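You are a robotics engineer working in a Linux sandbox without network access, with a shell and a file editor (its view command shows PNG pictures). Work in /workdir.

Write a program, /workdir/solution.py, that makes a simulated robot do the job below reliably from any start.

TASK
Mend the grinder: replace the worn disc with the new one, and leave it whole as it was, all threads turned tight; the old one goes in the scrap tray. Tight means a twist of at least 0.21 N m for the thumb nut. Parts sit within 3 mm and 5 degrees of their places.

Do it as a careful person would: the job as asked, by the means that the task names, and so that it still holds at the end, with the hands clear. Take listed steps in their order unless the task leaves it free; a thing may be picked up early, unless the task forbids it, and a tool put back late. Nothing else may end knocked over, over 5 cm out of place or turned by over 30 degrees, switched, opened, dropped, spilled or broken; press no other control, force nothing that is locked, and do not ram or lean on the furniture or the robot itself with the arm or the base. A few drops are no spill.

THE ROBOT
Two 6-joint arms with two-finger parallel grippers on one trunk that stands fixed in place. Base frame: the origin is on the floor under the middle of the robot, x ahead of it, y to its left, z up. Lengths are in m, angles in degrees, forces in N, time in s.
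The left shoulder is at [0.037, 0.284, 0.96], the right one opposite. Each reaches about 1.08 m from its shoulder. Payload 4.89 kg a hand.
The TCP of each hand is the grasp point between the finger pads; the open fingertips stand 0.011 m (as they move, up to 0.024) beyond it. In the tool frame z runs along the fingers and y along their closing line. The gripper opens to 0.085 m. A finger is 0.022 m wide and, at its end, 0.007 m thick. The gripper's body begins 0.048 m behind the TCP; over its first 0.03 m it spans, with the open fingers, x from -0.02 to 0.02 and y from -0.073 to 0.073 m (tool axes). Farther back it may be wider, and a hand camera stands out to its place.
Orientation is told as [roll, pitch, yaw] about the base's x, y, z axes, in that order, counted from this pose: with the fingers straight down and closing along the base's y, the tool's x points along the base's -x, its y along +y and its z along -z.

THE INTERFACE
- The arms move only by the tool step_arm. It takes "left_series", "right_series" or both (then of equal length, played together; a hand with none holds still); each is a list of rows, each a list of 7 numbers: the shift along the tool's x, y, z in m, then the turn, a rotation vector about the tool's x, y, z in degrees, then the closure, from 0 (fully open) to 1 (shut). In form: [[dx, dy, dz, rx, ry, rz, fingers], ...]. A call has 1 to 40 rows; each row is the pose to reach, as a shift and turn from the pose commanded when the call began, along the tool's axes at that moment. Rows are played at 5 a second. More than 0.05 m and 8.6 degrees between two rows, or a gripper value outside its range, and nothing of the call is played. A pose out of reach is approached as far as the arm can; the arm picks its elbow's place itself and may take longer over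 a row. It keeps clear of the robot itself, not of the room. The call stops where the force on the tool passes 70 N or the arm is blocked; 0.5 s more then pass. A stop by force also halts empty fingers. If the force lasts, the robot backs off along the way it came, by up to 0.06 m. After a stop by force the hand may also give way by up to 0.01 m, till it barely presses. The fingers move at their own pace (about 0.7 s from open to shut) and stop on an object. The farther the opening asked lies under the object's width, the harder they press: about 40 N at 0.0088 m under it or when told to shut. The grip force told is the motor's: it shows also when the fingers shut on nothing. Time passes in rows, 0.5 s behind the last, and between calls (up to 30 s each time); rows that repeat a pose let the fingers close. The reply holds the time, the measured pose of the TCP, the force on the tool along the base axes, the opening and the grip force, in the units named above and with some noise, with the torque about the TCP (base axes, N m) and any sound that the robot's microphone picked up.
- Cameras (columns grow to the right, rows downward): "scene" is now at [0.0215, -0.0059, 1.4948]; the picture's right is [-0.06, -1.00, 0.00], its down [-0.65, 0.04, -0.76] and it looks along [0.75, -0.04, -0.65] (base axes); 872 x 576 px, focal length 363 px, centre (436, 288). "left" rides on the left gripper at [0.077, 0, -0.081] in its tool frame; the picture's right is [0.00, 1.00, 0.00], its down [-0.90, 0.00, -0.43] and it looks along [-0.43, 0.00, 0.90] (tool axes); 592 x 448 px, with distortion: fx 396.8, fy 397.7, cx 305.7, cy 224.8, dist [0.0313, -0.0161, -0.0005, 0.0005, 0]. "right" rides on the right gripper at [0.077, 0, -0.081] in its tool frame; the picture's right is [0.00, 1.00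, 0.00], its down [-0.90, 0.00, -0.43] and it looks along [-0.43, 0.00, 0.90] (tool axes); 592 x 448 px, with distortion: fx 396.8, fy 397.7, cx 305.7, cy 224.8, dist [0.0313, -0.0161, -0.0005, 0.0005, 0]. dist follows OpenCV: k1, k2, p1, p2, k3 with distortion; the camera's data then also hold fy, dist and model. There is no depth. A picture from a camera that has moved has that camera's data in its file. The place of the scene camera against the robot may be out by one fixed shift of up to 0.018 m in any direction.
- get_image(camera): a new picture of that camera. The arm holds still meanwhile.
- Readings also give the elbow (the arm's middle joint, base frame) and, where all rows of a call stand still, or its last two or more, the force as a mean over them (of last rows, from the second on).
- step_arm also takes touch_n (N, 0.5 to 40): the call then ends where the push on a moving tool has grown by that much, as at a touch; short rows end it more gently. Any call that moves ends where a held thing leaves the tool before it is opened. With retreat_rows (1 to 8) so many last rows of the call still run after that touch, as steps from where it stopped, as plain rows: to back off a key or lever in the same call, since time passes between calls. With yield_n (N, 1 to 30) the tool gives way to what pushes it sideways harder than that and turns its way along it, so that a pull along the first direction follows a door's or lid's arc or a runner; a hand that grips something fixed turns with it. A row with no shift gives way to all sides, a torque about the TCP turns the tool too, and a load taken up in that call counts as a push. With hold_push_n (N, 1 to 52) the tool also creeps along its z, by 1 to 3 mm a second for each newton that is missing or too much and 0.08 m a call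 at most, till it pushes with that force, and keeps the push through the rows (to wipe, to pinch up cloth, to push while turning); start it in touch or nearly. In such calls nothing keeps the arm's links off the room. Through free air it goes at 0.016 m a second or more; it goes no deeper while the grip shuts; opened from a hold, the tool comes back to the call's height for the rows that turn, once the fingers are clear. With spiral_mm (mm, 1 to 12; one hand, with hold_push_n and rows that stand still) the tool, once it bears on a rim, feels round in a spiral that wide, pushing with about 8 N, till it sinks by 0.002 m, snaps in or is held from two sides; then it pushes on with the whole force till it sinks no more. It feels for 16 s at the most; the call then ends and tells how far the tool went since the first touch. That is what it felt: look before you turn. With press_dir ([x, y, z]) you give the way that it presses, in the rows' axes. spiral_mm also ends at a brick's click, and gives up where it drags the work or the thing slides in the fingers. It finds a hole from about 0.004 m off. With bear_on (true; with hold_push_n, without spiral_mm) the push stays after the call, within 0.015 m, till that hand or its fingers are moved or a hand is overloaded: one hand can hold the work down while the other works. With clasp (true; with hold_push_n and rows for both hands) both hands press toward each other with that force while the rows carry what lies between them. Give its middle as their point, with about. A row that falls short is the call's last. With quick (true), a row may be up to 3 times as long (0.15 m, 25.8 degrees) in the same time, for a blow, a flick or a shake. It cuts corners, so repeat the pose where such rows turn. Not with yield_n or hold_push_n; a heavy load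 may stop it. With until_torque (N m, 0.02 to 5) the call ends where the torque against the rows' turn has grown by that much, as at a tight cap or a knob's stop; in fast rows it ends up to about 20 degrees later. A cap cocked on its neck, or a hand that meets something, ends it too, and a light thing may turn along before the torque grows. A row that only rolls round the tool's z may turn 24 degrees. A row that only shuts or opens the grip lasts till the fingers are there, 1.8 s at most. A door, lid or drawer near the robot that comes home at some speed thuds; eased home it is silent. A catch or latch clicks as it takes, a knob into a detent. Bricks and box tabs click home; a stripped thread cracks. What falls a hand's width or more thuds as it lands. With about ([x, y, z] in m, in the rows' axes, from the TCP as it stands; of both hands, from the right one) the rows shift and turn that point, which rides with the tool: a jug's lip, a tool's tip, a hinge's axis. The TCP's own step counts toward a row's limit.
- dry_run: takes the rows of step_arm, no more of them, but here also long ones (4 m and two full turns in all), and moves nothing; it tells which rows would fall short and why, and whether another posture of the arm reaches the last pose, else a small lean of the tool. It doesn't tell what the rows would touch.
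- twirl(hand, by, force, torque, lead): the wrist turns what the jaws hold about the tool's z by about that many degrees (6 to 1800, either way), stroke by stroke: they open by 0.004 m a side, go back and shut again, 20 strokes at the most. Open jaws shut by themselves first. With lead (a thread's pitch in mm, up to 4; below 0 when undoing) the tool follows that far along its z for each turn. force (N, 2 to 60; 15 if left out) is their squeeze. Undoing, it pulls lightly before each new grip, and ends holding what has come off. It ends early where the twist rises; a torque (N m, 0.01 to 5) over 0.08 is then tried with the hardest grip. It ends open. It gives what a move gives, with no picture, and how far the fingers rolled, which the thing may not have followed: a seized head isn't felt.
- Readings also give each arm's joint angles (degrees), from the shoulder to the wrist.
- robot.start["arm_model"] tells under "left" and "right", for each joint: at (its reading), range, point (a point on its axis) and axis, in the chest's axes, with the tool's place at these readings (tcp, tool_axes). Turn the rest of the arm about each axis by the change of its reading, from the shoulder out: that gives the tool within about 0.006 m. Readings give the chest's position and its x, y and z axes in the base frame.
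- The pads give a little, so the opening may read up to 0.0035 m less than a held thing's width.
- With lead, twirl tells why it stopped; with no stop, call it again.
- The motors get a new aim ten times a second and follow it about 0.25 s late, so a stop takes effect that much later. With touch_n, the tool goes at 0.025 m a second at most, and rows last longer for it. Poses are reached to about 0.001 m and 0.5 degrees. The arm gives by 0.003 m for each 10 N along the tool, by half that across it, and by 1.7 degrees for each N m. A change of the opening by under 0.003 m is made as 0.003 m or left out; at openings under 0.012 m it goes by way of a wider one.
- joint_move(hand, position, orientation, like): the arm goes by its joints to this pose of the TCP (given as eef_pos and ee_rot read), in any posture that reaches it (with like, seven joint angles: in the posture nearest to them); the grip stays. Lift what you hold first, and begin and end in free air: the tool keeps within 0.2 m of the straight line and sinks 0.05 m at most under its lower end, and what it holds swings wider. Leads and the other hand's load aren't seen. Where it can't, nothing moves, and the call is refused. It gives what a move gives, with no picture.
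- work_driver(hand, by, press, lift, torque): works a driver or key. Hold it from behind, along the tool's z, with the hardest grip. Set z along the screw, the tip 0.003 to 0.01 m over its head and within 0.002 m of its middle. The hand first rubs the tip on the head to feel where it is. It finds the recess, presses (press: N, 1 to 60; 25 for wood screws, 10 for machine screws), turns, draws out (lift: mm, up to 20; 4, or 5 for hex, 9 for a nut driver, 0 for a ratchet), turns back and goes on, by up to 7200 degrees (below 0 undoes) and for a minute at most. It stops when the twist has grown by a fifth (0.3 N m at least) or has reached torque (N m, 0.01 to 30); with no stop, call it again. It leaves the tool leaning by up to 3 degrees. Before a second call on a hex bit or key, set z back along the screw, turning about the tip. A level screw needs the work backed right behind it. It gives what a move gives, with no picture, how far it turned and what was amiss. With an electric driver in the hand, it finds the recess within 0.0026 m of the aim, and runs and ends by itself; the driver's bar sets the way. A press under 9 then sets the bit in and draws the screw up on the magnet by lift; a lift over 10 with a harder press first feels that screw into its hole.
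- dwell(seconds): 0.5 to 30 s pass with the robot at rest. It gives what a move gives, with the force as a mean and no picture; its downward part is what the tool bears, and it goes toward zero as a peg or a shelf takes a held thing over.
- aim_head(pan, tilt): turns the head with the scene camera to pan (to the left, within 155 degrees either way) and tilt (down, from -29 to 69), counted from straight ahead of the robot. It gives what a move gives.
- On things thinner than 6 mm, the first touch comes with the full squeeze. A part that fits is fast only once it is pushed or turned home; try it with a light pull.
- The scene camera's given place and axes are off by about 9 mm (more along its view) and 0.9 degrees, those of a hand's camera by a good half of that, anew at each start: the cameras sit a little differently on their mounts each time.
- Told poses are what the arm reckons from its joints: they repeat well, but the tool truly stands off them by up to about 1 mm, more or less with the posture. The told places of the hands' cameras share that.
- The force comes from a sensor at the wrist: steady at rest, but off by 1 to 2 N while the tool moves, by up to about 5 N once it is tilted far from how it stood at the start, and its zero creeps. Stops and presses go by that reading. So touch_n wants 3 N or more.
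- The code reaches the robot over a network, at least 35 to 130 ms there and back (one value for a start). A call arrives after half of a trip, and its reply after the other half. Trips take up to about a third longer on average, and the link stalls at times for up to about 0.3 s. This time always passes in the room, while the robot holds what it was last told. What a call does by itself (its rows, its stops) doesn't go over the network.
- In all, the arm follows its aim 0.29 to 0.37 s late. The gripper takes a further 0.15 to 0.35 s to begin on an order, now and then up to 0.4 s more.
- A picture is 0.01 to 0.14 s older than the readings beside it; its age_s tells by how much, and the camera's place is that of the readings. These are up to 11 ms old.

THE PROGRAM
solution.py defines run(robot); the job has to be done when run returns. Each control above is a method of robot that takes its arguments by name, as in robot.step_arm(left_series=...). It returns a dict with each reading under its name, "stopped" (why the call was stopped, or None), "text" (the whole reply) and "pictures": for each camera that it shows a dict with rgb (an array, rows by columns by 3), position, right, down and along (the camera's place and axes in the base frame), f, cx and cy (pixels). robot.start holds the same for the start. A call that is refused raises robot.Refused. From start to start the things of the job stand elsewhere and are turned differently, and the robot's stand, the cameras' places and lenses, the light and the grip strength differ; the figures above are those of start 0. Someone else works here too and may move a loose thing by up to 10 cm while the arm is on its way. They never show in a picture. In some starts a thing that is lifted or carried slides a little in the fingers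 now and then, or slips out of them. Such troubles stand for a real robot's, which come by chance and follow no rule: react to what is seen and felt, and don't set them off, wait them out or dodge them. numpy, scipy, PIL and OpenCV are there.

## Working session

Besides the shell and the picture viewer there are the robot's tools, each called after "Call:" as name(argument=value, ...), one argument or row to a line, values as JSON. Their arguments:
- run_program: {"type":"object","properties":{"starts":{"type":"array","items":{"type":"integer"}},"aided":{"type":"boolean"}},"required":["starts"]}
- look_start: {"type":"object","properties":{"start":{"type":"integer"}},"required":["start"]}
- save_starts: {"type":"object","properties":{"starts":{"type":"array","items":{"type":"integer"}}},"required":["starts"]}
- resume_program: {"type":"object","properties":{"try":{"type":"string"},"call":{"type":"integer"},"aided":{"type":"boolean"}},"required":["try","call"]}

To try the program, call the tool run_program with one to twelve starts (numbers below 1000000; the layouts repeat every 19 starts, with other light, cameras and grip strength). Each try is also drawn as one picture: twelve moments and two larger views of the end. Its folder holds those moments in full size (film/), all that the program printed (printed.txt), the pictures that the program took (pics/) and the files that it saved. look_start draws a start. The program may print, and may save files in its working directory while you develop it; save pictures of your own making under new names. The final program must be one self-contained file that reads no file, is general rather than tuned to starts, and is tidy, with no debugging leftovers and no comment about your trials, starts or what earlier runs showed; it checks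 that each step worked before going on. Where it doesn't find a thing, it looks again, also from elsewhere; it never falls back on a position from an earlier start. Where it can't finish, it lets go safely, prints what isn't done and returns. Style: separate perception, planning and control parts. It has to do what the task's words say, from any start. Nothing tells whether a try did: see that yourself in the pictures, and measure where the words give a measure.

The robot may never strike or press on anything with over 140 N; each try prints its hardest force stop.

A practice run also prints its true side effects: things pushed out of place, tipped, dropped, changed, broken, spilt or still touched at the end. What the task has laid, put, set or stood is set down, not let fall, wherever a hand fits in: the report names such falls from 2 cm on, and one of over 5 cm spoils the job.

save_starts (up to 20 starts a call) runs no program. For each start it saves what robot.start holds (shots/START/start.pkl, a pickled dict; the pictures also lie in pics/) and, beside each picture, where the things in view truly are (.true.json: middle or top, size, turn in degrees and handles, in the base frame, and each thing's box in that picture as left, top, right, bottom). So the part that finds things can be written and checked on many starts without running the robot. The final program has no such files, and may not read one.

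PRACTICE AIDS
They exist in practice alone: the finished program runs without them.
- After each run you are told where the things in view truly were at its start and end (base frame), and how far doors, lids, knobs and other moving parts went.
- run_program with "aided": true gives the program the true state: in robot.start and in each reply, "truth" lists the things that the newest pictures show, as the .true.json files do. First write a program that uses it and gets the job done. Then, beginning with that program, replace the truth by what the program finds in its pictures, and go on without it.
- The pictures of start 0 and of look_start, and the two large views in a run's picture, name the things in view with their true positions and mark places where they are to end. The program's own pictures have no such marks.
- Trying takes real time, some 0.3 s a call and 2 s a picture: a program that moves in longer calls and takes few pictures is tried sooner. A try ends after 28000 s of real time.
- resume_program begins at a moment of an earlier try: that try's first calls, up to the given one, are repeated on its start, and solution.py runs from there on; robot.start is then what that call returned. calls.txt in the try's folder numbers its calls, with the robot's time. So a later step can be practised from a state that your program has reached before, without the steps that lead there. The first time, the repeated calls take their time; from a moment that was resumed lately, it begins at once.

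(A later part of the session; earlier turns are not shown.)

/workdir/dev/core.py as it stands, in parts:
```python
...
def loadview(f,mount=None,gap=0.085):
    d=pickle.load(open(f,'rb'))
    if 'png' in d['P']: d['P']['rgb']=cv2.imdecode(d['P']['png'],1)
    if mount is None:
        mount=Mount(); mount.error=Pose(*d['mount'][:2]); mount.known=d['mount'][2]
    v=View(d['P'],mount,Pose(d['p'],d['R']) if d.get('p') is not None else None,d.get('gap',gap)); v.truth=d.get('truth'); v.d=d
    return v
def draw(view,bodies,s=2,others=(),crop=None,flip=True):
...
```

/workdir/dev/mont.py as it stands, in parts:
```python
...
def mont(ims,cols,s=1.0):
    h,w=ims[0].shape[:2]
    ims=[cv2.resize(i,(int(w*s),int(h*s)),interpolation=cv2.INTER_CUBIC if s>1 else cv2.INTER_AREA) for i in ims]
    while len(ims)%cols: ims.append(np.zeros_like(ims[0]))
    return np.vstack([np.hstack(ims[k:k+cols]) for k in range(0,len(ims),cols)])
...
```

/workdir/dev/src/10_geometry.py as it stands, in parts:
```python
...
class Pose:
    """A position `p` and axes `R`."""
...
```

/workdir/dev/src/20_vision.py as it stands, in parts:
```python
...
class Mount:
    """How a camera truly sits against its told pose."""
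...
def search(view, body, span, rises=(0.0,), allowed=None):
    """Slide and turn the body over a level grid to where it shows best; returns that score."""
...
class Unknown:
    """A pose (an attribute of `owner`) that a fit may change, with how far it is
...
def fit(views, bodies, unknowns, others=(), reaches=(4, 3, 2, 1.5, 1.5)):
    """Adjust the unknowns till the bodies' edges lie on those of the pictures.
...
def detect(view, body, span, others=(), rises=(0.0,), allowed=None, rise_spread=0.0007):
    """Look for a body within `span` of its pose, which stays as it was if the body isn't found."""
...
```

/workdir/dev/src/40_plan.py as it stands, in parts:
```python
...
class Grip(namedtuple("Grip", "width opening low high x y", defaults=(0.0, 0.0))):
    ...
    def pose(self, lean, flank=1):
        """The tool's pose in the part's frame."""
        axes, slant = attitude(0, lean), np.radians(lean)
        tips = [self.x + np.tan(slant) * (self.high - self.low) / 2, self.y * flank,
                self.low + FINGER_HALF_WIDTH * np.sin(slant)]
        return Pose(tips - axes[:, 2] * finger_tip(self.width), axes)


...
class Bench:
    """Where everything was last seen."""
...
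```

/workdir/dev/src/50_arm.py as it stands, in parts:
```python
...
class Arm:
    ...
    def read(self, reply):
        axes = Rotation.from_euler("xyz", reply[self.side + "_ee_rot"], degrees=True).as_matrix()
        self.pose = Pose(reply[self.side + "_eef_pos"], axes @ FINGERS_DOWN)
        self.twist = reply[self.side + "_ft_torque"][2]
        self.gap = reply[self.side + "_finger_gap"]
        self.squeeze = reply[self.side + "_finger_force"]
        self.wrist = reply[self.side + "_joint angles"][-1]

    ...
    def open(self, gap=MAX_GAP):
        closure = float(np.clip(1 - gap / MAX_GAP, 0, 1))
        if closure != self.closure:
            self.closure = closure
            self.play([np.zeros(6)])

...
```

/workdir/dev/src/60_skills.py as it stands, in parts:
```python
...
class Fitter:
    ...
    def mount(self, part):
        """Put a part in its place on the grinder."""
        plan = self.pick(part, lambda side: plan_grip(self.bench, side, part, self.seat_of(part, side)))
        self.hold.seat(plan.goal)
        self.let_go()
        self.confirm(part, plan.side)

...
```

```bash
cd /workdir/dev; cat src/60_skills*
```

```text
# ---------------------------------------------------------------------------
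# Control: getting about and looking
# ---------------------------------------------------------------------------

class Scout:
    """Moves the empty hands and the head to find and measure things."""

    WHOLE_VIEWS = ((0, 0, 0.27), (-45, 10, 0.26), (-70, 30, 0.24), (0, 38, 0.24), (70, 30, 0.24),
                   (45, 10, 0.26), (0, 15, 0.22))
    CLOSE_VIEWS = ((0, 0.0), (-70, 0.0), (-135, 0.0), (-60, 0.06), (0, 0.07), (65, 0.0), (120, 0.0), (60, 0.04))

    def __init__(self, robot, bench):
        self.robot, self.bench = robot, bench
        self.arms = {side: Arm(robot, side) for side in ("left", "right")}
        self.head_mount = Mount()
        self.grinder_poses = {}

    def go(self, arm, pose):
        """Take an empty hand to a pose, over all things and with the other hand out of the way."""
        for other in self.arms.values():
            if other is not arm and pose is not arm.home:
                self.go_home(other)
        arm.travel(*route(self.bench, arm.aim, pose, hand_underside(arm.gap), 0.02, 0.06), rest=3)

    def go_home(self, arm):
        if norm(arm.aim.p - arm.home.p) > 0.01:
            self.go(arm, arm.home)

    def look_round(self, pan=0, tilt=45):
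        self.robot.aim_head(pan=pan, tilt=tilt)
        return View(self.robot.get_image(camera="scene")["pictures"]["scene"], self.head_mount)

    def survey(self):
        """Find the grinder, calibrate the cameras on it, and find what lies beside it."""
        bench = self.bench
        for arm in self.arms.values():
            arm.open()
            arm.travel(arm.home)
        for pan, tilt in ((0, 45), (25, 40), (-25, 40), (0, 58)):
            scene = self.look_round(pan, tilt)
            bench.guard.pose = Pose([0.8, 0, TABLE_GUESS + FLANGE_HEIGHT])
            if detect(scene, bench.guard, 0.4):
                break
        else:
            raise Stuck("the grinder is nowhere to be seen")
        glimpse = bench.guard.pose.p
        for side in sorted(self.arms, key=lambda side: -norm(glimpse - SHOULDER[side])):
            self.study_whole(self.arms[side])
        for part in (bench.worn, bench.washer):
            part.pose = bench.grinder.pose * part.seat
        self.head_mount.error = Pose(scene.told.R.T @ (bench.guard.pose.p - glimpse))
        table = bench.grinder.pose.raised(-FLANGE_HEIGHT)
        bench.bare_table = BareTable(scene, table)
        for thing in (bench.new, bench.tray):
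            thing.pose = table
            if not detect(scene, thing, 0.6, allowed=self.vacant(thing)):
                self.hunt(thing)

    def study_whole(self, arm):
        """Calibrate a hand's camera on the assembled grinder."""
        bench = self.bench
        for swing in (0, 15, -15):
            arm.travel(self.overlook(arm, swing, 0, 0.3), rest=3)
            if detect(arm.look(), bench.guard, 0.1, rises=np.linspace(-0.04, 0.04, 11), rise_spread=0.01):
                views = []
                for yaw, lean, distance in self.WHOLE_VIEWS:
                    if pose := self.overlook(arm, yaw + swing, lean, distance):
                        arm.travel(pose, rest=3)
                        views.append(arm.look())
                if calibrate(views, bench.guard, bench.nut, bench.feeder):
                    break
        else:
            raise Stuck(f"the {arm.side} camera can't make out the grinder")
        bench.grinder.pose = self.grinder_poses[arm.side] = grinder_pose(bench.guard, bench.nut, bench.feeder)
        arm.travel(arm.home)

    def overlook(self, arm, yaw, lean, distance):
        """A viewpoint on the assembled grinder, with the fingers higher than the feeder."""
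        guard = self.bench.guard.pose.p
        pose = viewpoint(arm.side, guard + [0.025, 0, 0.057], distance, yaw, lean)
        pose = pose and pose.at_height(max(pose.p[2], guard[2] + 0.165))
        return pose if pose and reaches(arm.side, pose) else None

    def feel_height(self, arm):
        """Touch the top of the nut, which fixes all heights on the grinder."""
        bench = self.bench
        top = bench.grinder.pose.p + UP * (bench.nut.seat.p[2] + NUT_HEIGHT + finger_tip(0))
        self.go(arm, Pose(top + UP * 0.025, attitude()))
        arm.shut()
        touched = arm.touches(arm.aim.at_height(top[2] - 0.006), force=3.0, pace=0.003)
        rise = arm.pose.p[2] - top[2]
        arm.travel(arm.aim.raised(0.02))
        if not touched or abs(rise) > 0.005:
            raise Mishap("the nut wasn't felt where it was seen")
        bench.grinder.pose = bench.grinder.pose.raised(rise)

    def study_spindle(self, arm, shape, rise_spread):
        """Look at the spindle from close by and all round, to fix its axis for this hand and camera."""
        bench, views = self.bench, []
        target = Body(shape, bench.grinder.pose)
        arm.open(0.07)
        for yaw, rise in self.CLOSE_VIEWS:
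            poses = (Pose(target.pose.p + UP * (0.09 + rise), attitude(yaw, lean)) for lean in LEANS)
            if pose := next((pose for pose in poses if reaches(arm.side, pose)), None):
                self.go(arm, pose)
                views.append(arm.look())
        fit(views, [target], [Unknown(arm.mount, np.divide(MOUNT_SPREADS, 3), "error"),
                              Unknown(target, [0.002, 0.002, rise_spread, 0, 0, 0])],
            reaches=(7, 5, 4, 3, 2, 1.5, 1.5))
        if target.support < LEAST_SUPPORT:
            raise Mishap("the spindle isn't plain to see")
        bench.grinder.pose = self.grinder_poses[arm.side] = target.pose

    def vacant(self, thing):
        """A test for places that no other thing takes up."""
        def test(places):
            return self.bench.heights(places, but=thing, margin=0.0) < places[:, 2] + 0.006
        return test

    def look_at(self, arm, point, distance):
        for yaw in (0.0, heading(point - SHOULDER[arm.side])):
            if pose := viewpoint(arm.side, point, distance, yaw):
                self.go(arm, pose)
                return arm.look()
        return None

    def nearer_arm(self, point):
        return min(self.arms.values(), key=lambda arm: norm(point - SHOULDER[arm.side]))

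    def sees(self, arm, thing, span=0.025, **options):
        """Look closely at where a thing should be. True if it is there."""
        size = np.abs(thing.shape.points).max(axis=0)
        view = self.look_at(arm, thing.pose.p + UP * size[2], 0.14 + size[:2].max())
        return view is not None and detect(view, thing, span, self.bench.things(but=thing), **options)

    def locate(self, arm, thing):
        """Measure a thing from close by, after a hunt for it if it isn't where it was."""
        for _ in range(4):
            before = thing.pose.p
            if not self.sees(arm, thing):
                self.hunt(thing)
            elif norm(thing.pose.p - before) < 0.015:
                return
        raise Mishap("a thing can't be made out from close by")

    def hunt(self, thing):
        """Look for a thing from above, in wider and wider rings round where it was."""
        bench, last = self.bench, thing.pose
        hops = sorted(product((0, -0.15, 0.15), (0, -0.2, 0.2, -0.4, 0.4, -0.6, 0.6)), key=norm)
        for hop in hops:
            place = np.array([*(last.p[:2] + hop), bench.table])
            x, y, _ = bench.grinder.pose.inverse().apply(place)
            if -0.2 < x < 0.2 and abs(y) < 0.7:
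                arm = self.nearer_arm(place)
                thing.pose = last
                view = self.look_at(arm, place, 0.32)
                thing.pose = upright(place, last.yaw)
                if view and detect(view, thing, 0.16, bench.things(but=thing), allowed=self.vacant(thing)):
                    return
        thing.pose = last
        raise Stuck(f"the {thing.name} is nowhere to be found")


# ---------------------------------------------------------------------------
# Control: handling the parts
# ---------------------------------------------------------------------------

class Hold:
    """A part in a hand; `held` is its pose in the tool's frame."""

    def __init__(self, bench, arm, part, held):
        self.bench, self.arm, self.part, self.held = bench, arm, part, held

    def check(self):
        """Make sure that the fingers still have the part, and note where that is."""
        self.part.pose = self.arm.pose * self.held
        if abs(self.arm.gap - self.part.grip.width) > 0.0025:
            raise Mishap(f"the {self.part.name} isn't in the fingers")

    def measure(self):
        """See how the part sits in the fingers. True if it could be made out."""
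        self.check()
        view = self.arm.look()
        self.part.pose = view.tool * self.held
        seen = measure_held(view, self.part, ())
        self.held = view.tool.inverse() * self.part.pose
        return seen

    def tool_at(self, place):
        return place * self.held.inverse()

    def above(self, place):
        """The tool pose that holds the part just clear of all that is at the place."""
        under = self.bench.heights(place.apply(self.part.underside), but=self.part).max()
        return self.tool_at(place.at_height(max(under, place.p[2]) + 0.008))

    def lift(self):
        snagged = self.arm.touches(self.arm.aim.at_height(self.above(self.part.pose).p[2]), 12.0, 0.005)
        self.check()
        if snagged:
            raise Mishap(f"the {self.part.name} is caught")

    def carry(self, place):
        """Take the part to just above the place, and line it up there."""
        arm, part = self.arm, self.part
        points = np.vstack([hand_underside(arm.gap), self.held.apply(part.underside)])
        way = route(self.bench, arm.aim, self.above(place), points, 0.014, 0.035, but=part)
        arm.travel(*way[:-1])
        self.measure()
        arm.travel(self.above(place), rest=3)
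        self.check()

    def lower(self, place):
        """Go down till the part bears. Returns how much higher than the place it then is."""
        self.arm.touches(self.tool_at(place).raised(-0.005), pace=0.003)
        self.check()
        return self.part.pose.p[2] - place.p[2]

    def seat(self, place):
        """Put the part on to the spindle, the post or the bowl."""
        for _ in range(3):
            self.carry(place)
            high = self.lower(place)
            for _ in range(3):
                if high > 0.0018:
                    self.arm.feel_for_hole()
                    self.check()
                    high = self.part.pose.p[2] - place.p[2]
            if high <= 0.0018:
                return
            self.lift()
        raise Mishap(f"the {self.part.name} won't go home")

    def release(self):
        self.arm.open(self.part.grip.opening)
        self.arm.travel(self.arm.aim.raised(self.part.height + 0.015), rest=0)


class Fitter:
    """Takes parts off and puts them on, trying again where a step goes wrong."""

    TRIES = 6
    STROKE = 144
    TIGHT, TIGHT_ENOUGH = 0.36, 0.26

    def __init__(self, robot):
        self.bench = Bench()
        self.scout = Scout(robot, self.bench)
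        self.arms = self.scout.arms
        self.hold = None

    @property
    def sides(self):
        """Both sides, that of the hand nearer to the grinder first."""
        return sorted(self.arms, key=lambda side: norm(self.bench.grinder.pose.p - SHOULDER[side]))

    def persist(self, step, *arguments):
        for _ in range(self.TRIES):
            try:
                return step(*arguments)
            except Mishap as mishap:
                print(f"Trying again: {mishap}.")
                trouble = mishap
                self.free_hand()
        raise Stuck(str(trouble))

    def free_hand(self):
        """After a mishap, set down what is still held and open the fingers."""
        hold, self.hold = self.hold, None
        if hold is None:
            return
        arm, part = hold.arm, hold.part
        if arm.gap > 0.0025:
            arm.touches(arm.aim.at_height(self.bench.table), pace=0.005)
            part.pose = arm.pose * hold.held
        arm.open(part.grip.opening)
        arm.move(arm.aim.raised(0.05), pace=0.01)

    def seat_of(self, part, side):
        return self.scout.grinder_poses[side] * part.seat

    def pick(self, part, planner):
        """Take up a part with the first hand for which `planner` finds a grip. Returns the plan."""
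        plan = next(filter(None, map(planner, self.sides)), None)
        self.scout.locate(self.arms[plan.side] if plan else self.scout.nearer_arm(part.pose.p), part)
        plan = plan and planner(plan.side)
        if not plan:
            raise Mishap(f"there is no grip on the {part.name}")
        arm, part.pose = self.arms[plan.side], plan.start
        tool = plan.start * plan.held.inverse()
        arm.open(part.grip.opening)
        self.scout.go(arm, tool.raised(part.grip.high - part.grip.low + 0.012))
        self.hold = Hold(self.bench, arm, part, plan.held)
        if arm.touches(tool):
            raise Mishap(f"the fingers met something on their way to the {part.name}")
        if part is self.bench.nut and self.bench.on_spindle(part):
            self.unscrew()
        else:
            arm.shut()
        self.hold.measure()
        self.hold.lift()
        return plan

    def let_go(self):
        self.hold.release()
        self.hold = None

    def park(self, part):
        """Set a part down on a bare place of the table."""
        bench, shunned = self.bench, []

        def planner(side):
            place = parking_place(bench, side, part)
            return place and plan_grip(bench, side, part, place)

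        plan = self.pick(part, planner)
        place = plan.goal
        while True:
            self.hold.carry(place)
            if abs(self.hold.lower(place)) < 0.0035:
                break
            self.hold.lift()
            shunned.append(place.p)
            place = parking_place(bench, plan.side, part, shunned)
            if place is None:
                raise Mishap(f"there is no room for the {part.name}")
        self.let_go()
        part.pose = upright(part.pose.p, part.pose.yaw)
        if not self.scout.sees(self.arms[plan.side], part):
            raise Mishap(f"the {part.name} isn't where it was set down")

    def scrap(self, part):
        """Lay a part in the scrap tray."""
        bench, scout = self.bench, self.scout
        scout.locate(scout.nearer_arm(bench.tray.pose.p), bench.tray)
        plan = self.pick(part, lambda side: plan_grip(bench, side, part, bench.tray.pose.raised(TRAY_FLOOR)))
        arm, place = self.arms[plan.side], plan.goal
        self.hold.carry(place)
        self.hold.lower(place)
        self.let_go()
        if not (scout.sees(arm, bench.tray) and scout.sees(arm, part) and bench.in_tray(part)):
            raise Mishap(f"the {part.name} isn't in the tray")

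    def mount(self, part):
        """Put a part in its place on the grinder."""
        plan = self.pick(part, lambda side: plan_grip(self.bench, side, part, self.seat_of(part, side)))
        self.hold.seat(plan.goal)
        self.let_go()
        self.confirm(part, plan.side)

    def confirm(self, part, side):
        """Look whether a part sits in its place."""
        seat = part.pose = self.seat_of(part, side)
        seen = self.scout.sees(self.arms[side], part, span=0.001, rises=np.arange(-0.002, 0.033, 0.001))
        if not seen or norm(part.pose.p - seat.p) > 0.0028:
            raise Mishap(f"the {part.name} doesn't sit in its place")

    def regrip_nut(self, wrist, rise):
        """Let go of the nut, turn the wrist to this angle, and take the nut again,
        which should have gone up by `rise`. Returns the twist read with open fingers."""
        hold, arm, nut = self.hold, self.hold.arm, self.bench.nut
        seat = self.seat_of(nut, arm.side)
        arm.open(nut.grip.opening)
        arm.roll(arm.wrist - wrist)
        hold.held = nut.grip.pose(0).inverse()
        nut.pose = upright([*seat.p[:2], max(nut.pose.p[2] + rise, seat.p[2])], arm.aim.yaw + 180)
        arm.travel(hold.tool_at(nut.pose))
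        zero = arm.twist
        fit([arm.look()], [nut], [Unknown(nut, [0.0003, 0.0003, 0.002, 0, 0, 0])], reaches=(5, 3, 2, 1.5))
        height = nut.pose.p[2]
        arm.shut()
        hold.check()
        nut.pose = nut.pose.at_height(height)
        return zero

    def nut_is_free(self):
        """Try the held nut with a light pull."""
        arm = self.hold.arm
        return not arm.touches(arm.aim.raised(0.005), force=6.0, pace=0.0025)

    def unscrew(self):
        """Turn the nut off its thread, stroke by stroke; it stays in the fingers."""
        arm, rise = self.hold.arm, 0.0
        for _ in range(18):
            self.regrip_nut(-self.STROKE, rise)
            arm.roll(-2 * self.STROKE, PITCH)
            if self.nut_is_free():
                arm.roll(arm.wrist)
                return
            rise = PITCH * 2 * self.STROKE / 360
        raise Stuck("the thumb nut won't come off")

    def start_nut(self, side):
        """Set the nut on the spindle and turn it till its thread has taken."""
        nut = self.bench.nut
        place = self.seat_of(nut, side).raised(THREAD)
        plan = self.pick(nut, lambda hand: hand == side and plan_grip(self.bench, side, nut, place, (0,), 90.0))
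        arm = self.hold.arm
        self.hold.seat(plan.goal)
        axis, angle = Pose(place.p), arm.wrist + self.STROKE
        arm.move(*(axis * upright(-UP * (0.001 + PITCH * turned / 360), -turned) * axis.inverse() * arm.aim
                   for turned in np.arange(0, angle, 8)))
        self.hold.check()
        if self.nut_is_free():
            raise Mishap("the thumb nut's thread didn't take")

    def screw_on(self):
        """Put the nut on and turn it tight."""
        side, nut = self.sides[0], self.bench.nut
        self.start_nut(side)
        arm, rise = self.hold.arm, 0.0
        for _ in range(18):
            self.regrip_nut(self.STROKE, rise)
            rise = -PITCH * 2 * self.STROKE / 360
            if not arm.roll(2 * self.STROKE, PITCH, until_torque=0.12):
                rise = 0.0
                if self.tighten():
                    self.let_go()
                    arm.roll(arm.wrist)
                    return self.confirm(nut, side)
        raise Stuck("the thumb nut won't go tight")

    def tighten(self):
        """Turn the nut in small steps, reading the twist after each. True once it is tight."""
        arm = self.hold.arm
        zero, twists = self.regrip_nut(60.0, 0.0), []
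        for _ in range(45):
            arm.roll(2.5, PITCH)
            twists.append(arm.twist - zero)
            if twists[-1] > self.TIGHT:
                break
        print(f"The thumb nut took a twist of {max(twists):.2f} N m.")
        return max(twists) > self.TIGHT_ENOUGH

    def true_up(self):
        """With the guard off, measure the spindle exactly."""
        arm = self.arms[self.sides[0]]
        self.scout.feel_height(arm)
        self.scout.study_spindle(arm, OPEN_GRINDER, 0.0)
        for part in (self.bench.worn, self.bench.washer, self.bench.nut):
            part.pose = self.seat_of(part, arm.side)

    def fit_new_disc(self):
        arm = self.scout.nearer_arm(self.bench.new.pose.p)
        if arm.side != self.sides[0]:
            self.scout.study_spindle(arm, BARE_GRINDER, 0.0005)
        self.mount(self.bench.new)

    def stand_clear(self):
        self.free_hand()
        for arm in self.arms.values():
            self.scout.go_home(arm)


# ---------------------------------------------------------------------------
# The job
# ---------------------------------------------------------------------------

def run(robot):
    fitter = Fitter(robot)
    bench = fitter.bench
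    steps = [
        ("find the grinder, the new disc and the tray", fitter.scout.survey),
        ("take the drip feeder off", fitter.park, bench.feeder),
        ("take the splash guard off", fitter.park, bench.guard),
        ("measure the spindle", fitter.true_up),
        ("take the thumb nut off", fitter.park, bench.nut),
        ("take the clamp washer off", fitter.park, bench.washer),
        ("lay the worn disc in the scrap tray", fitter.scrap, bench.worn),
        ("put the new disc on", fitter.fit_new_disc),
        ("put the clamp washer on", fitter.mount, bench.washer),
        ("screw the thumb nut tight", fitter.screw_on),
        ("put the splash guard on", fitter.mount, bench.guard),
        ("put the drip feeder on", fitter.mount, bench.feeder),
    ]
    for index, (_, *step) in enumerate(steps):
        try:
            fitter.persist(*step)
        except (Stuck, Mishap, robot.Refused) as trouble:
            print(f"Stopped: {trouble}. Not done: {'; '.join(left[0] for left in steps[index:])}.")
            break
    else:
        print("The grinder is whole again with the new disc, and the worn one is in the scrap tray.")
    fitter.stand_clear()
```

```bash
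cd /workdir/dev; cat dbg.py core.py /tmp/t2.py
```

```text
# ===== development hooks (not part of the program) =====
import pickle, traceback, time as _time
np.set_printoptions(precision=1,suppress=True,linewidth=200)
_LOG=open('log.txt','w'); _S=dict(n=0,t=0,truth={},calls=0)
def log(*a):
    print('%6.1f #%d'%(_S['t'],_S['calls']),*a,file=_LOG); _LOG.flush()
def save(view,name,reply=None):
    P=dict(png=cv2.imencode('.png',view.rgb)[1],position=view.told.p,right=view.told.R[:,0],down=view.told.R[:,1],along=view.told.R[:,2],f=view.focal[0],fy=view.focal[1],cx=view.centre[0],cy=view.centre[1],dist=view.dist)
    pickle.dump(dict(P=P,p=None if view.tool is None else view.tool.p,R=None if view.tool is None else view.tool.R,gap=view.gap,mount=(view.mount.error.p,view.mount.error.R,view.mount.known),truth=list(_S['truth'].values())),open(name+'.pkl','wb'))
class _Spy:
    def __init__(s,r): s.r=r; s.start=r.start; s.Refused=r.Refused
    def __getattr__(s,k):
        f=getattr(s.r,k)
        def g(**kw):
            r=f(**kw); _S['calls']+=1; _S['t']=r.get('time',_S['t'])
            if k=='get_image': _S['truth']={t['name']:t for t in r.get('truth',[])}
            if k=='step_arm':
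                side='left' if 'left_series' in kw else 'right'
                extra=[l for l in r['text'].split('\n') if not l.startswith(('left','right','time','chest','head','stopped in'))]
                if r['stopped'] or extra: log('   .',side,np.array(r[side+'_eef_pos'])*1e3,'gap',r[side+'_finger_gap'],'F',r[side+'_ft_force'],{a:b for a,b in kw.items() if 'series' not in a and a!='press_dir'},(r['stopped'] or '').replace('the force on the tool changed by as much as was asked','touch')[11:110],extra or '')
            return r
        return g
def true_foot(body):
    t=_S['truth'].get(body.name)
    if not t: return None
    c=np.array(t['centre'],float); h={'drip feeder':0.0305,'splash guard':0.02,'thumb nut':0.009,'clamp washer':0.0045,'scrap tray':0.014}.get(body.name,0.012)
    off=np.array([0.0195,-0.005,h]) if body.name=='drip feeder' else np.array([0,0,h])
    return c-body.pose.R@off,t
def cmp(body):
    s='%s p%s yaw %.1f tilt %.1f s%.2f'%(body.name,body.pose.p*1e3,body.pose.yaw,body.pose.tilt,body.support)
    tf=true_foot(body)
    if tf: s+=' | err %s true yaw %s tilt %s'%((body.pose.p-tf[0])*1e3,tf[1]['yaw'],tf[1].get('tilt'))
    return s
_vi=View.__init__
def _view_init(s,*a,**k):
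    _vi(s,*a,**k); _S['n']+=1; s.n=_S['n']; save(s,'v%03d'%s.n)
View.__init__=_view_init
_search=search
def search(view,body,*a,**k):
    r=_search(view,body,*a,**k); _S['score']=r; return r
_detect=detect
def detect(view,body,*a,**k):
    t=_time.process_time(); r=_detect(view,body,*a,**k)
    if body.name: log('  detect v%d'%view.n,r,'score %.2f'%_S['score'],cmp(body),'%.1fs'%(_time.process_time()-t))
    return r
_mh=measure_held
def measure_held(view,part,*a):
    b=part.pose; t=_time.process_time(); r=_mh(view,part,*a); d=b.inverse()*part.pose
    log('  held v%d'%view.n,r,cmp(part),'change',d.p*1e3,turn_vector(d.R),'%.1fs'%(_time.process_time()-t)); return r
def _wrap(cls,name,after=None):
    f=getattr(cls,name)
    def g(s,*a,**k):
        log(name,*[getattr(x,'name',None) or getattr(x,'side',None) or (x.p*1e3 if isinstance(x,Pose) else x if isinstance(x,(int,float,str)) else '') for x in a])
        try: r=f(s,*a,**k)
        except Mishap as e: log('  MISHAP in',name,e); raise
        if after: log('  ->',after(s,r,*a))
        return r
    setattr(cls,name,g)
_m=lambda s,r,arm,*a:'mount %s %s grinder %s yaw %.2f'%(arm.mount.error.p*1e3,np.round(turn_vector(arm.mount.error.R),2).tolist(),s.bench.grinder.pose.p*1e3,s.bench.grinder.pose.yaw)
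_wrap(Scout,'study_whole',lambda s,r,arm:_m(s,r,arm)+' supp %.2f %.2f %.2f'%(s.bench.guard.support,s.bench.nut.support,s.bench.feeder.support))
_wrap(Scout,'study_spindle',_m); _wrap(Scout,'feel_height',_m); _wrap(Scout,'hunt')
for _n in ('park','scrap','mount','screw_on','free_hand','tighten'): _wrap(Fitter,_n)
_wrap(Fitter,'pick',lambda s,r,*a:'%s lean %.0f yaw %.0f goal %s yaw %.0f'%(r.side,180-(r.start*r.held.inverse()).tilt,r.start.yaw,r.goal.p*1e3,r.goal.yaw))
_wrap(Fitter,'regrip_nut',lambda s,r,*a:cmp(s.bench.nut))
_wrap(Hold,'lower',lambda s,r,*a:'high %.1f'%(r*1e3)); _wrap(Hold,'seat',lambda s,r,*a:cmp(s.part))
_run=run
def run(robot):
    try: _run(_Spy(robot))
    except Exception: print(traceback.format_exc()[-900:]); log(traceback.format_exc())
import os,glob
_d=os.path.dirname(os.path.abspath(__file__))
for _f in sorted(glob.glob(_d+'/src/*.py')): exec(compile(open(_f).read(),_f,'exec'))
import pickle
def loadview(f,mount=None,gap=0.085):
    d=pickle.load(open(f,'rb'))
    if 'png' in d['P']: d['P']['rgb']=cv2.imdecode(d['P']['png'],1)
    if mount is None:
        mount=Mount(); mount.error=Pose(*d['mount'][:2]); mount.known=d['mount'][2]
    v=View(d['P'],mount,Pose(d['p'],d['R']) if d.get('p') is not None else None,d.get('gap',gap)); v.truth=d.get('truth'); v.d=d
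    return v
def draw(view,bodies,s=2,others=(),crop=None,flip=True):
    im=cv2.resize(view.rgb[:,:,::-1],None,fx=s,fy=s,interpolation=cv2.INTER_CUBIC)
    allp=[]
    for b in bodies:
        m=Matches(view,b,[*bodies,*others],1.5)
        if not len(m.local): continue
        px=view.project(b.pose.apply(m.local)); e=m.errors(); allp.append(px)
        for p,w,ee in zip(px,m.weights,e):
            c=(0,255,0) if (w>0.2 and abs(ee)<1) else (0,0,255)
            cv2.circle(im,tuple(np.round(((p+0.5)*s-0.5)*16).astype(int)),16,c,-1,cv2.LINE_AA,4)
    if crop and allp:
        c=(np.vstack(allp).min(0)+np.vstack(allp).max(0))/2*s
        im=cv2.getRectSubPix(im,(crop,crop),(float(round(c[0]))+.5,float(round(c[1]))+.5))
    return im[::-1,::-1].copy() if flip else im
exec(open('dev/core.py').read().replace('__file__','"/workdir/dev/core.py"'))
import time,sys
sys.path.insert(0,'dev'); from mont import mont
np.set_printoptions(precision=1,suppress=True)
ims=[]
for s in (0,2,7,9,10):
    b=Bench(); sc=loadview(f'runs/008_start{s}/scene.pkl',Mount())
    T={t['name']:t for t in sc.truth}
    b.guard.pose=Pose([.8,0,.802]); t=time.time(); ok=detect(sc,b.guard,0.4); g=b.guard.pose.p
    print(s,'scene',ok,g*1e3,'%.2f'%b.guard.support,T['splash guard']['centre'],'%.1fs'%(time.time()-t))
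    for side in ('left','right'):
        m=Mount(); vs=[loadview(f,m) for f in sorted(glob.glob(f'runs/008_start{s}/{side}?.pkl'))]
        t=time.time(); b.guard.pose=Pose(g)
        ok1=detect(vs[0],b.guard,0.1,rises=np.linspace(-0.04,0.04,11),rise_spread=0.01)
        ok=calibrate(vs,b.guard,b.nut,b.feeder); G=grinder_pose(b.guard,b.nut,b.feeder)
        print('   ',side,len(vs),ok1,ok,G.p*1e3,'%.2f'%G.yaw,m.error.p*1e3,'%.2f %.2f %.2f'%(b.guard.support,b.nut.support,b.feeder.support),'%.1fs'%(time.time()-t))
    b.grinder.pose=G; sc.mount.error=Pose(sc.told.R.T@(b.guard.pose.p-g)); tb=G.raised(-FLANGE_HEIGHT)
    b.bare_table=BareTable(sc,tb)
    for th in (b.new,b.tray):
        th.pose=tb; t=time.time(); ok=detect(sc,th,0.6); print('   ',th.name,ok,th.pose.p*1e3,'%.0f %.2f'%(th.pose.yaw,th.support),T[th.name]['centre'],'%.1fs'%(time.time()-t))
    im=cv2.cvtColor(np.uint8(np.clip(b.bare_table.distances*6+60*(b.bare_table.distances>0),0,255)),cv2.COLOR_GRAY2BGR); im=cv2.resize(im,None,fx=2.5,fy=2.5)
    sides=sorted(SHOULDER,key=lambda k:norm(G.p-SHOULDER[k]))
    for p in (b.worn,b.washer): p.pose=G*p.seat
    for p in (b.feeder,b.guard,b.nut,b.washer):
        for side in sides:
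            pl=parking_place(b,side,p); plan=pl and plan_grip(b,side,p,pl)
            if plan: break
        print('      park',p.name,side,plan and (plan.goal.p*1e3,'lean %.0f'%(180-(plan.start*plan.held.inverse()).tilt),'%.0f %.0f'%(plan.start.yaw,plan.goal.yaw)))
        if plan:
            p.pose=plan.goal; c=(tb.inverse().apply(p.pose.p)[:2]+BareTable.HALF)/0.002; cv2.circle(im,(int(c[1]),int(c[0])),int(p.radius/0.002),(0,0,255),2)
    ims.append(im[::-1,::-1].copy())
cv2.imwrite('/tmp/m2.png',mont(ims,2))
```

View /workdir/start0/pics/000_scene.png

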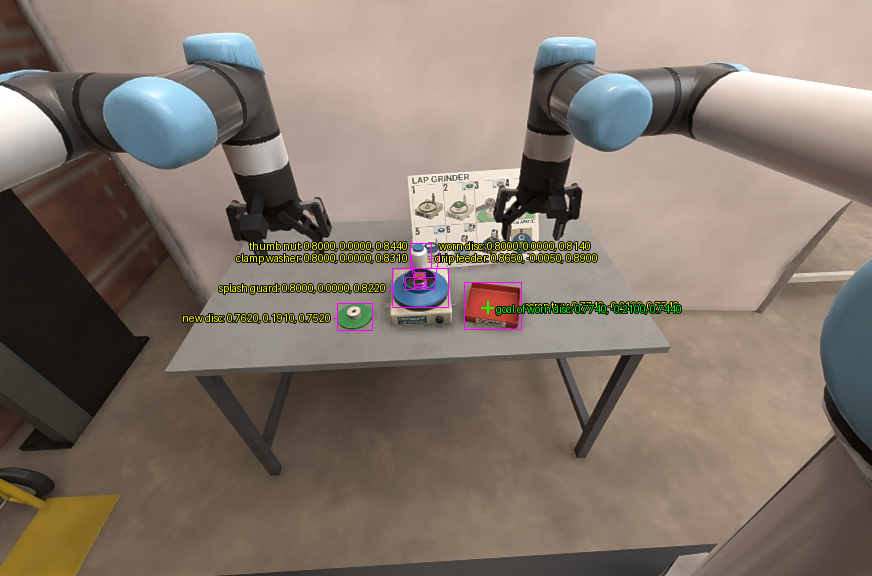

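```bash
cd /workdir; sed -i "s/T\[th.name\]\['centre'\]/T.get(th.name,{}).get('centre')/" /tmp/t2.py; time python3 /tmp/t2.py; ls runs
```

```text
0 scene True [822.2  -2.4 802. ] 0.79 [0.8, 0.0, 0.822] 0.3s
    left 6 True True [800.   -0.7 802.9] -0.15 [-4.2  3.6 -0.2] 0.93 0.89 0.95 14.9s
    right 6 True True [800.6  -0.8 802.5] -0.25 [ 0.8 -2.2 -1.9] 0.93 0.86 0.97 12.5s
    new disc True [757.3 192.2 740.5] -0 0.99 [0.762, 0.191, 0.752] 0.2s
    scrap tray True [ 773.5 -214.6  740.6] -16 0.96 None 0.2s
      park drip feeder right (array([ 748.7, -440.6,  740.5]), 'lean 17', '-0 -0')
      park splash guard left (array([822.2, 379.1, 740.5]), 'lean 0', '0 -0')
      park thumb nut right (array([ 679. , -370.3,  740.5]), 'lean 0', '0 -0')
      park clamp washer right (array([ 878.9, -401.1,  740.5]), 'lean 0', '-0 -0')
2 scene True [878.5 114.4 802.1] 0.80 [0.85, 0.1, 0.822] 0.2s
    left 6 True True [850.4  99.8 800.8] 0.01 [ 4.6 -0.2  6. ] 0.92 0.83 0.96 12.0s
    right 5 True True [850.1 100.1 801.6] -93.21 [  2.8   1.4 -11.5] 0.92 0.80 0.75 6.0s
    new disc True [921.6 300.3 739.6] -93 0.98 [0.919, 0.297, 0.752] 0.1s
    scrap tray True [ 797.6 -113.8  739.6] -84 0.70 None 0.2s
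      park drip feeder right None
      park splash guard right None
      park thumb nut right None
      park clamp washer right None
7 scene True [814.6 -96.2 801.9] 0.83 [0.8, -0.1, 0.822] 0.2s
    left 5 True True [ 800.5 -100.1  802.5] 0.05 [ 3.2 -0.9 -2.4] 0.93 0.94 0.97 10.2s
    right 7 True True [ 800.7 -100.3  802.1] -0.10 [7.1 5.7 6.6] 0.89 0.85 0.92 16.0s
    new disc True [812.6 120.6 740. ] -0 0.98 [0.807, 0.124, 0.752] 0.3s
    scrap tray False [ 800.7 -100.3  740.1] -0 0.35 None 0.4s
      park drip feeder right (array([ 729.9, -540.2,  740.1]), 'lean 7', '-0 -0')
      park splash guard left (array([751.4, 309.8, 740.1]), 'lean 0', '0 0')
      park thumb nut right (array([ 680.2, -380.1,  740.1]), 'lean 0', '0 0')
      park clamp washer right (array([681. ,  69.9, 740.1]), 'lean 0', '0 0')
9 scene True [805.5   3.7 802.1] 0.84 [0.8, 0.0, 0.822] 0.2s
    left 6 True True [800.6  -0.5 803.2] -0.07 [-3.   3.4 -3.3] 0.94 0.90 0.96 11.0s
    right 6 True True [799.9   0.2 801.6] 0.16 [ 0.5  1.6 -9.6] 0.91 0.79 0.96 10.7s
    new disc True [786.5 220.3 739.7] 0 0.93 [0.787, 0.216, 0.752] 0.1s
    scrap tray True [ 782.  -265.7  739.7] -20 0.94 None 0.3s
      park drip feeder left (array([828.8, 400.3, 739.6]), 'lean 17', '0 0')
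      park splash guard left (array([728.4, 510. , 739.6]), 'lean 0', '0 0')
      park thumb nut left (array([689. , 329.9, 739.6]), 'lean 0', '0 0')
      park clamp washer left (array([879. , 320.4, 739.6]), 'lean 0', '0 0')
10 scene True [759.3   8.5 801.9] 0.68 [0.8, 0.0, 0.822] 0.2s
    left 6 True True [799.8  -0.2 802.2] -0.02 [ 2.8  1.5 -6.5] 0.93 0.90 0.96 12.5s
    right 6 True True [800.   -0.4 801.6] 0.00 [-3.5  0.9 -2.6] 0.90 0.84 0.94 11.4s
    new disc True [830.3 180.1 739.5] 0 0.90 [0.829, 0.187, 0.752] 0.3s
    scrap tray False [800.   -0.4 739.6] 0 0.41 None 0.3s
      park drip feeder right (array([ 800. , -440.4,  739.6]), 'lean 17', '-0 0')
      park splash guard left (array([770. , 369.6, 739.6]), 'lean 0', '0 -0')
      park thumb nut right (array([ 700. , -400.4,  739.6]), 'lean 0', '0 -0')
      park clamp washer right (array([ 710. , -510.4,  739.6]), 'lean 0', '-0 -0')
002_start0
003_start0
004_start0
005_start0
006_start0
007_start0
007_start10
007_start2
007_start7
007_start9
008_start0
008_start10
008_start2
008_start7
008_start9
009_start0
010_start0
011_start0
012_start0
013_start0
014_start0
015_start0
016_start0
real	2m2.325s
user	1m57.309s
sys	0m5.842s
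```

View /tmp/m2.png

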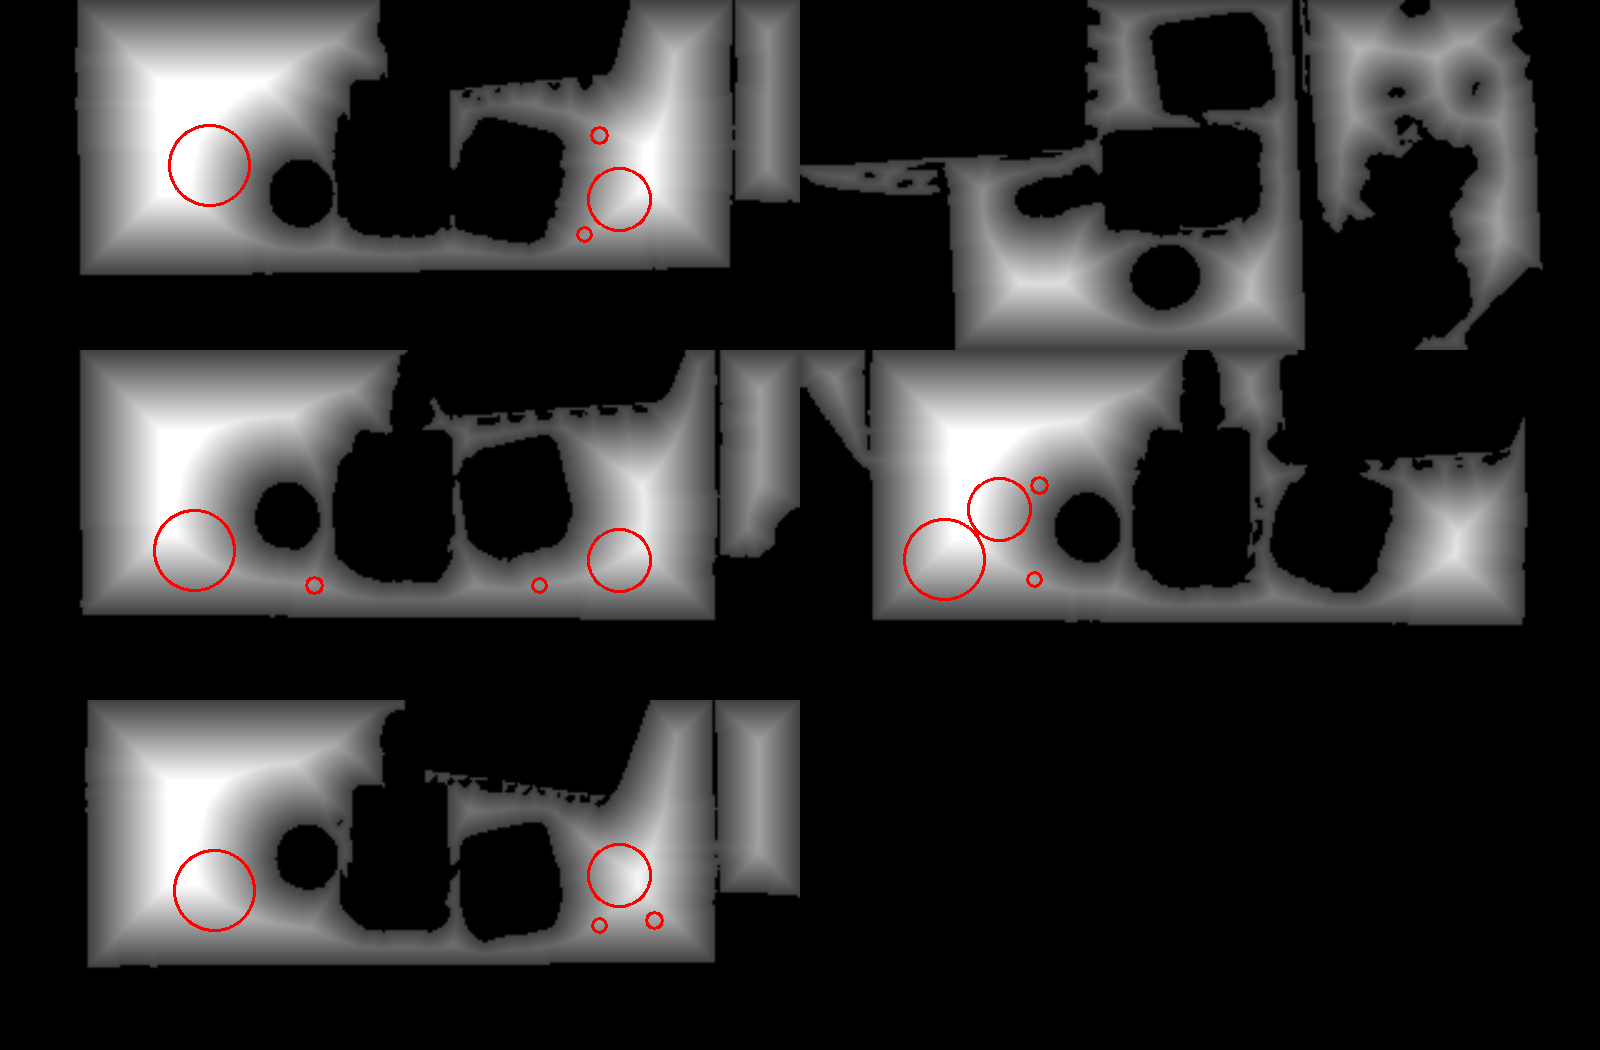

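```bash
cd /workdir; cat > /tmp/t3.py <<'E'
exec(open('dev/core.py').read().replace('__file__','"/workdir/dev/core.py"'))
import sys
sys.path.insert(0,'dev'); from mont import mont
ims=[loadview(f'runs/008_start{s}/scene.pkl',Mount()).rgb[130:430,150:750,::-1].copy() for s in (0,2,7,9,10)]
cv2.imwrite('/tmp/m3.png',mont(ims,2))
E
python3 /tmp/t3.py; cat dev/mont.py; ls runs/008_start2
```

```text
import sys,cv2,numpy as np,pickle
def load(f):
    if f.endswith('.pkl'):
        P=pickle.load(open(f,'rb'))['P']
        return (cv2.imdecode(P['png'],1) if 'png' in P else P['rgb'])[:,:,::-1].copy()
    return cv2.imread(f)
def mont(ims,cols,s=1.0):
    h,w=ims[0].shape[:2]
    ims=[cv2.resize(i,(int(w*s),int(h*s)),interpolation=cv2.INTER_CUBIC if s>1 else cv2.INTER_AREA) for i in ims]
    while len(ims)%cols: ims.append(np.zeros_like(ims[0]))
    return np.vstack([np.hstack(ims[k:k+cols]) for k in range(0,len(ims),cols)])
if __name__=='__main__':
    out,cols,s=sys.argv[1],int(sys.argv[2]),float(sys.argv[3])
    cv2.imwrite(out,mont([load(f)[::-1,::-1].copy() if ('scene' not in f and 'film' not in f) else load(f) for f in sys.argv[4:]],cols,s))
calls.txt
film
film.png
left0.pkl
left1.pkl
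left2.pkl
left3.pkl
left4.pkl
left5.pkl
pics
printed.txt
right0.pkl
right1.pkl
right2.pkl
right3.pkl
right4.pkl
scene.pkl
solution.py
```

View /tmp/m3.png

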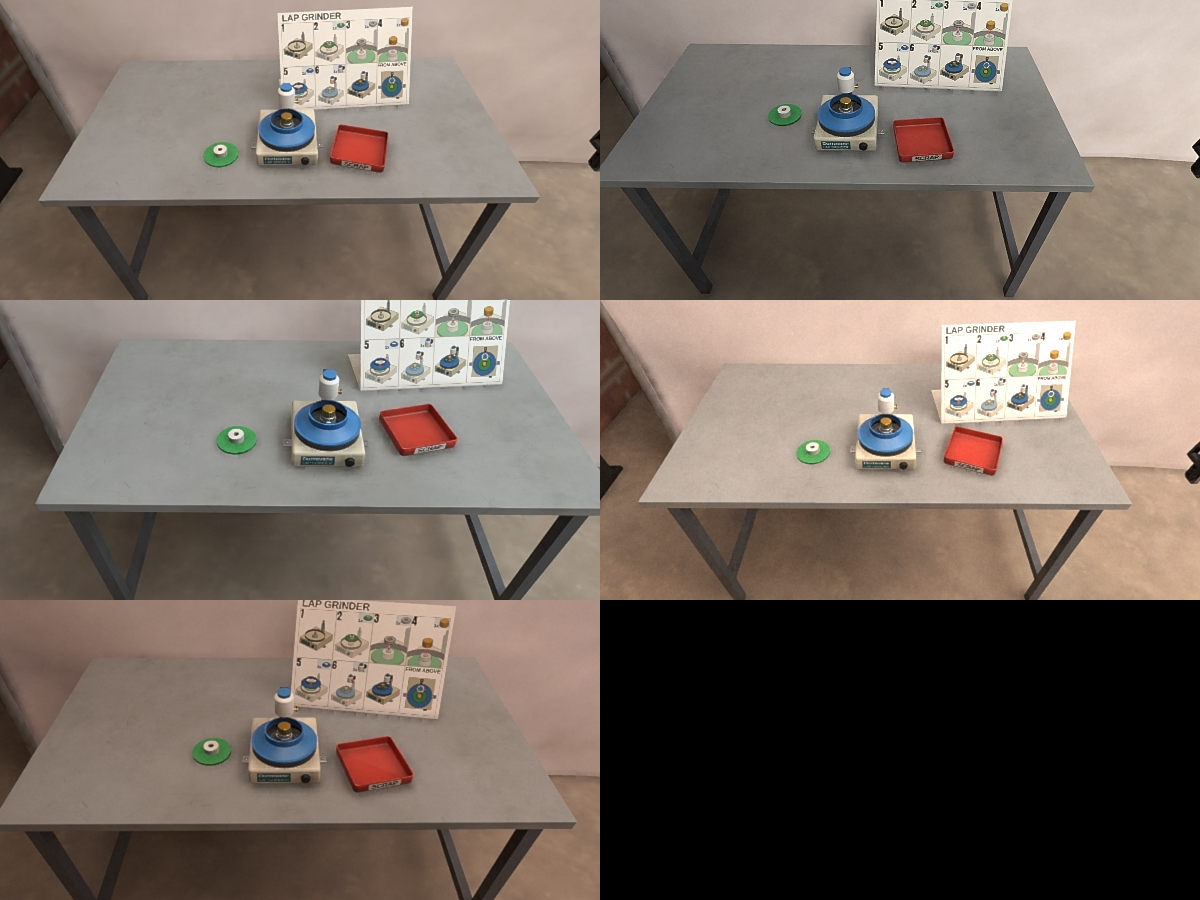

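```bash
cd /workdir; cat > /tmp/t3.py <<'E'
exec(open('dev/core.py').read().replace('__file__','"/workdir/dev/core.py"'))
import sys,json
sys.path.insert(0,'dev'); from mont import mont
np.set_printoptions(precision=1,suppress=True)
ims=[]
for s in (0,2,7,9,10):
    b=Bench(); sc=loadview(f'runs/008_start{s}/scene.pkl',Mount())
    T={t['name']:t for t in sc.truth}
    b.guard.pose=Pose([.8,0,.802]); ok=detect(sc,b.guard,0.4); g=b.guard.pose.p
    G=np.array(T['splash guard']['centre'])-[0,0,.02]
    sc.mount.error=Pose(sc.told.R.T@(G-g)); th=b.tray; th.pose=Pose(G-[0,0,.062])
    sco=search(sc,th,0.6); ims.append(draw(sc,[th],5,crop=400,flip=False)); p0=th.pose
    fit([sc],[th],[Unknown(th,[.005,.005,.0007,0,0,5])],(),reaches=(3,2,1.5,1.5)); ims.append(draw(sc,[th],5,crop=400,flip=False))
    print(s,'%.2f'%sco,p0.p*1e3,p0.yaw,th.pose.p*1e3,th.pose.yaw,th.support,list(T))
cv2.imwrite('/tmp/m3.png',mont(ims,4))
E
python3 /tmp/t3.py
```

```text
0 0.79 [ 772.7 -213.5  740. ] -15.987154913284229 [ 773.2 -214.   740.1] -15.68281403344551 0.97 ['new disc', 'clamp washer', 'splash guard', 'drip feeder', 'thumb nut', 'worn disc', 'lap scrap']
2 0.76 [ 796.2 -115.3  740. ] 4.110596390761089 [ 797.6 -114.   740.1] 6.103343121324252 0.7083333333333334 ['new disc', 'clamp washer', 'splash guard', 'drip feeder', 'thumb nut', 'worn disc', 'lap scrap']
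7 0.74 [ 845.  -336.1  740. ] 13.130793087110591 [ 846.8 -336.8  740. ] 13.083575328261583 0.375 ['new disc', 'clamp washer', 'splash guard', 'drip feeder', 'thumb nut', 'worn disc', 'lap scrap']
9 0.80 [ 781.5 -264.   740. ] -19.647473069958906 [ 782.3 -266.1  740.1] -20.40556745272971 0.94 ['new disc', 'clamp washer', 'splash guard', 'drip feeder', 'thumb nut', 'worn disc', 'lap scrap']
10 0.73 [ 777.6 -220.6  740. ] 13.00166374287241 [ 777.2 -219.4  740. ] 12.91220242575262 0.39166666666666666 ['new disc', 'clamp washer', 'splash guard', 'drip feeder', 'thumb nut', 'worn disc', 'lap scrap']
```

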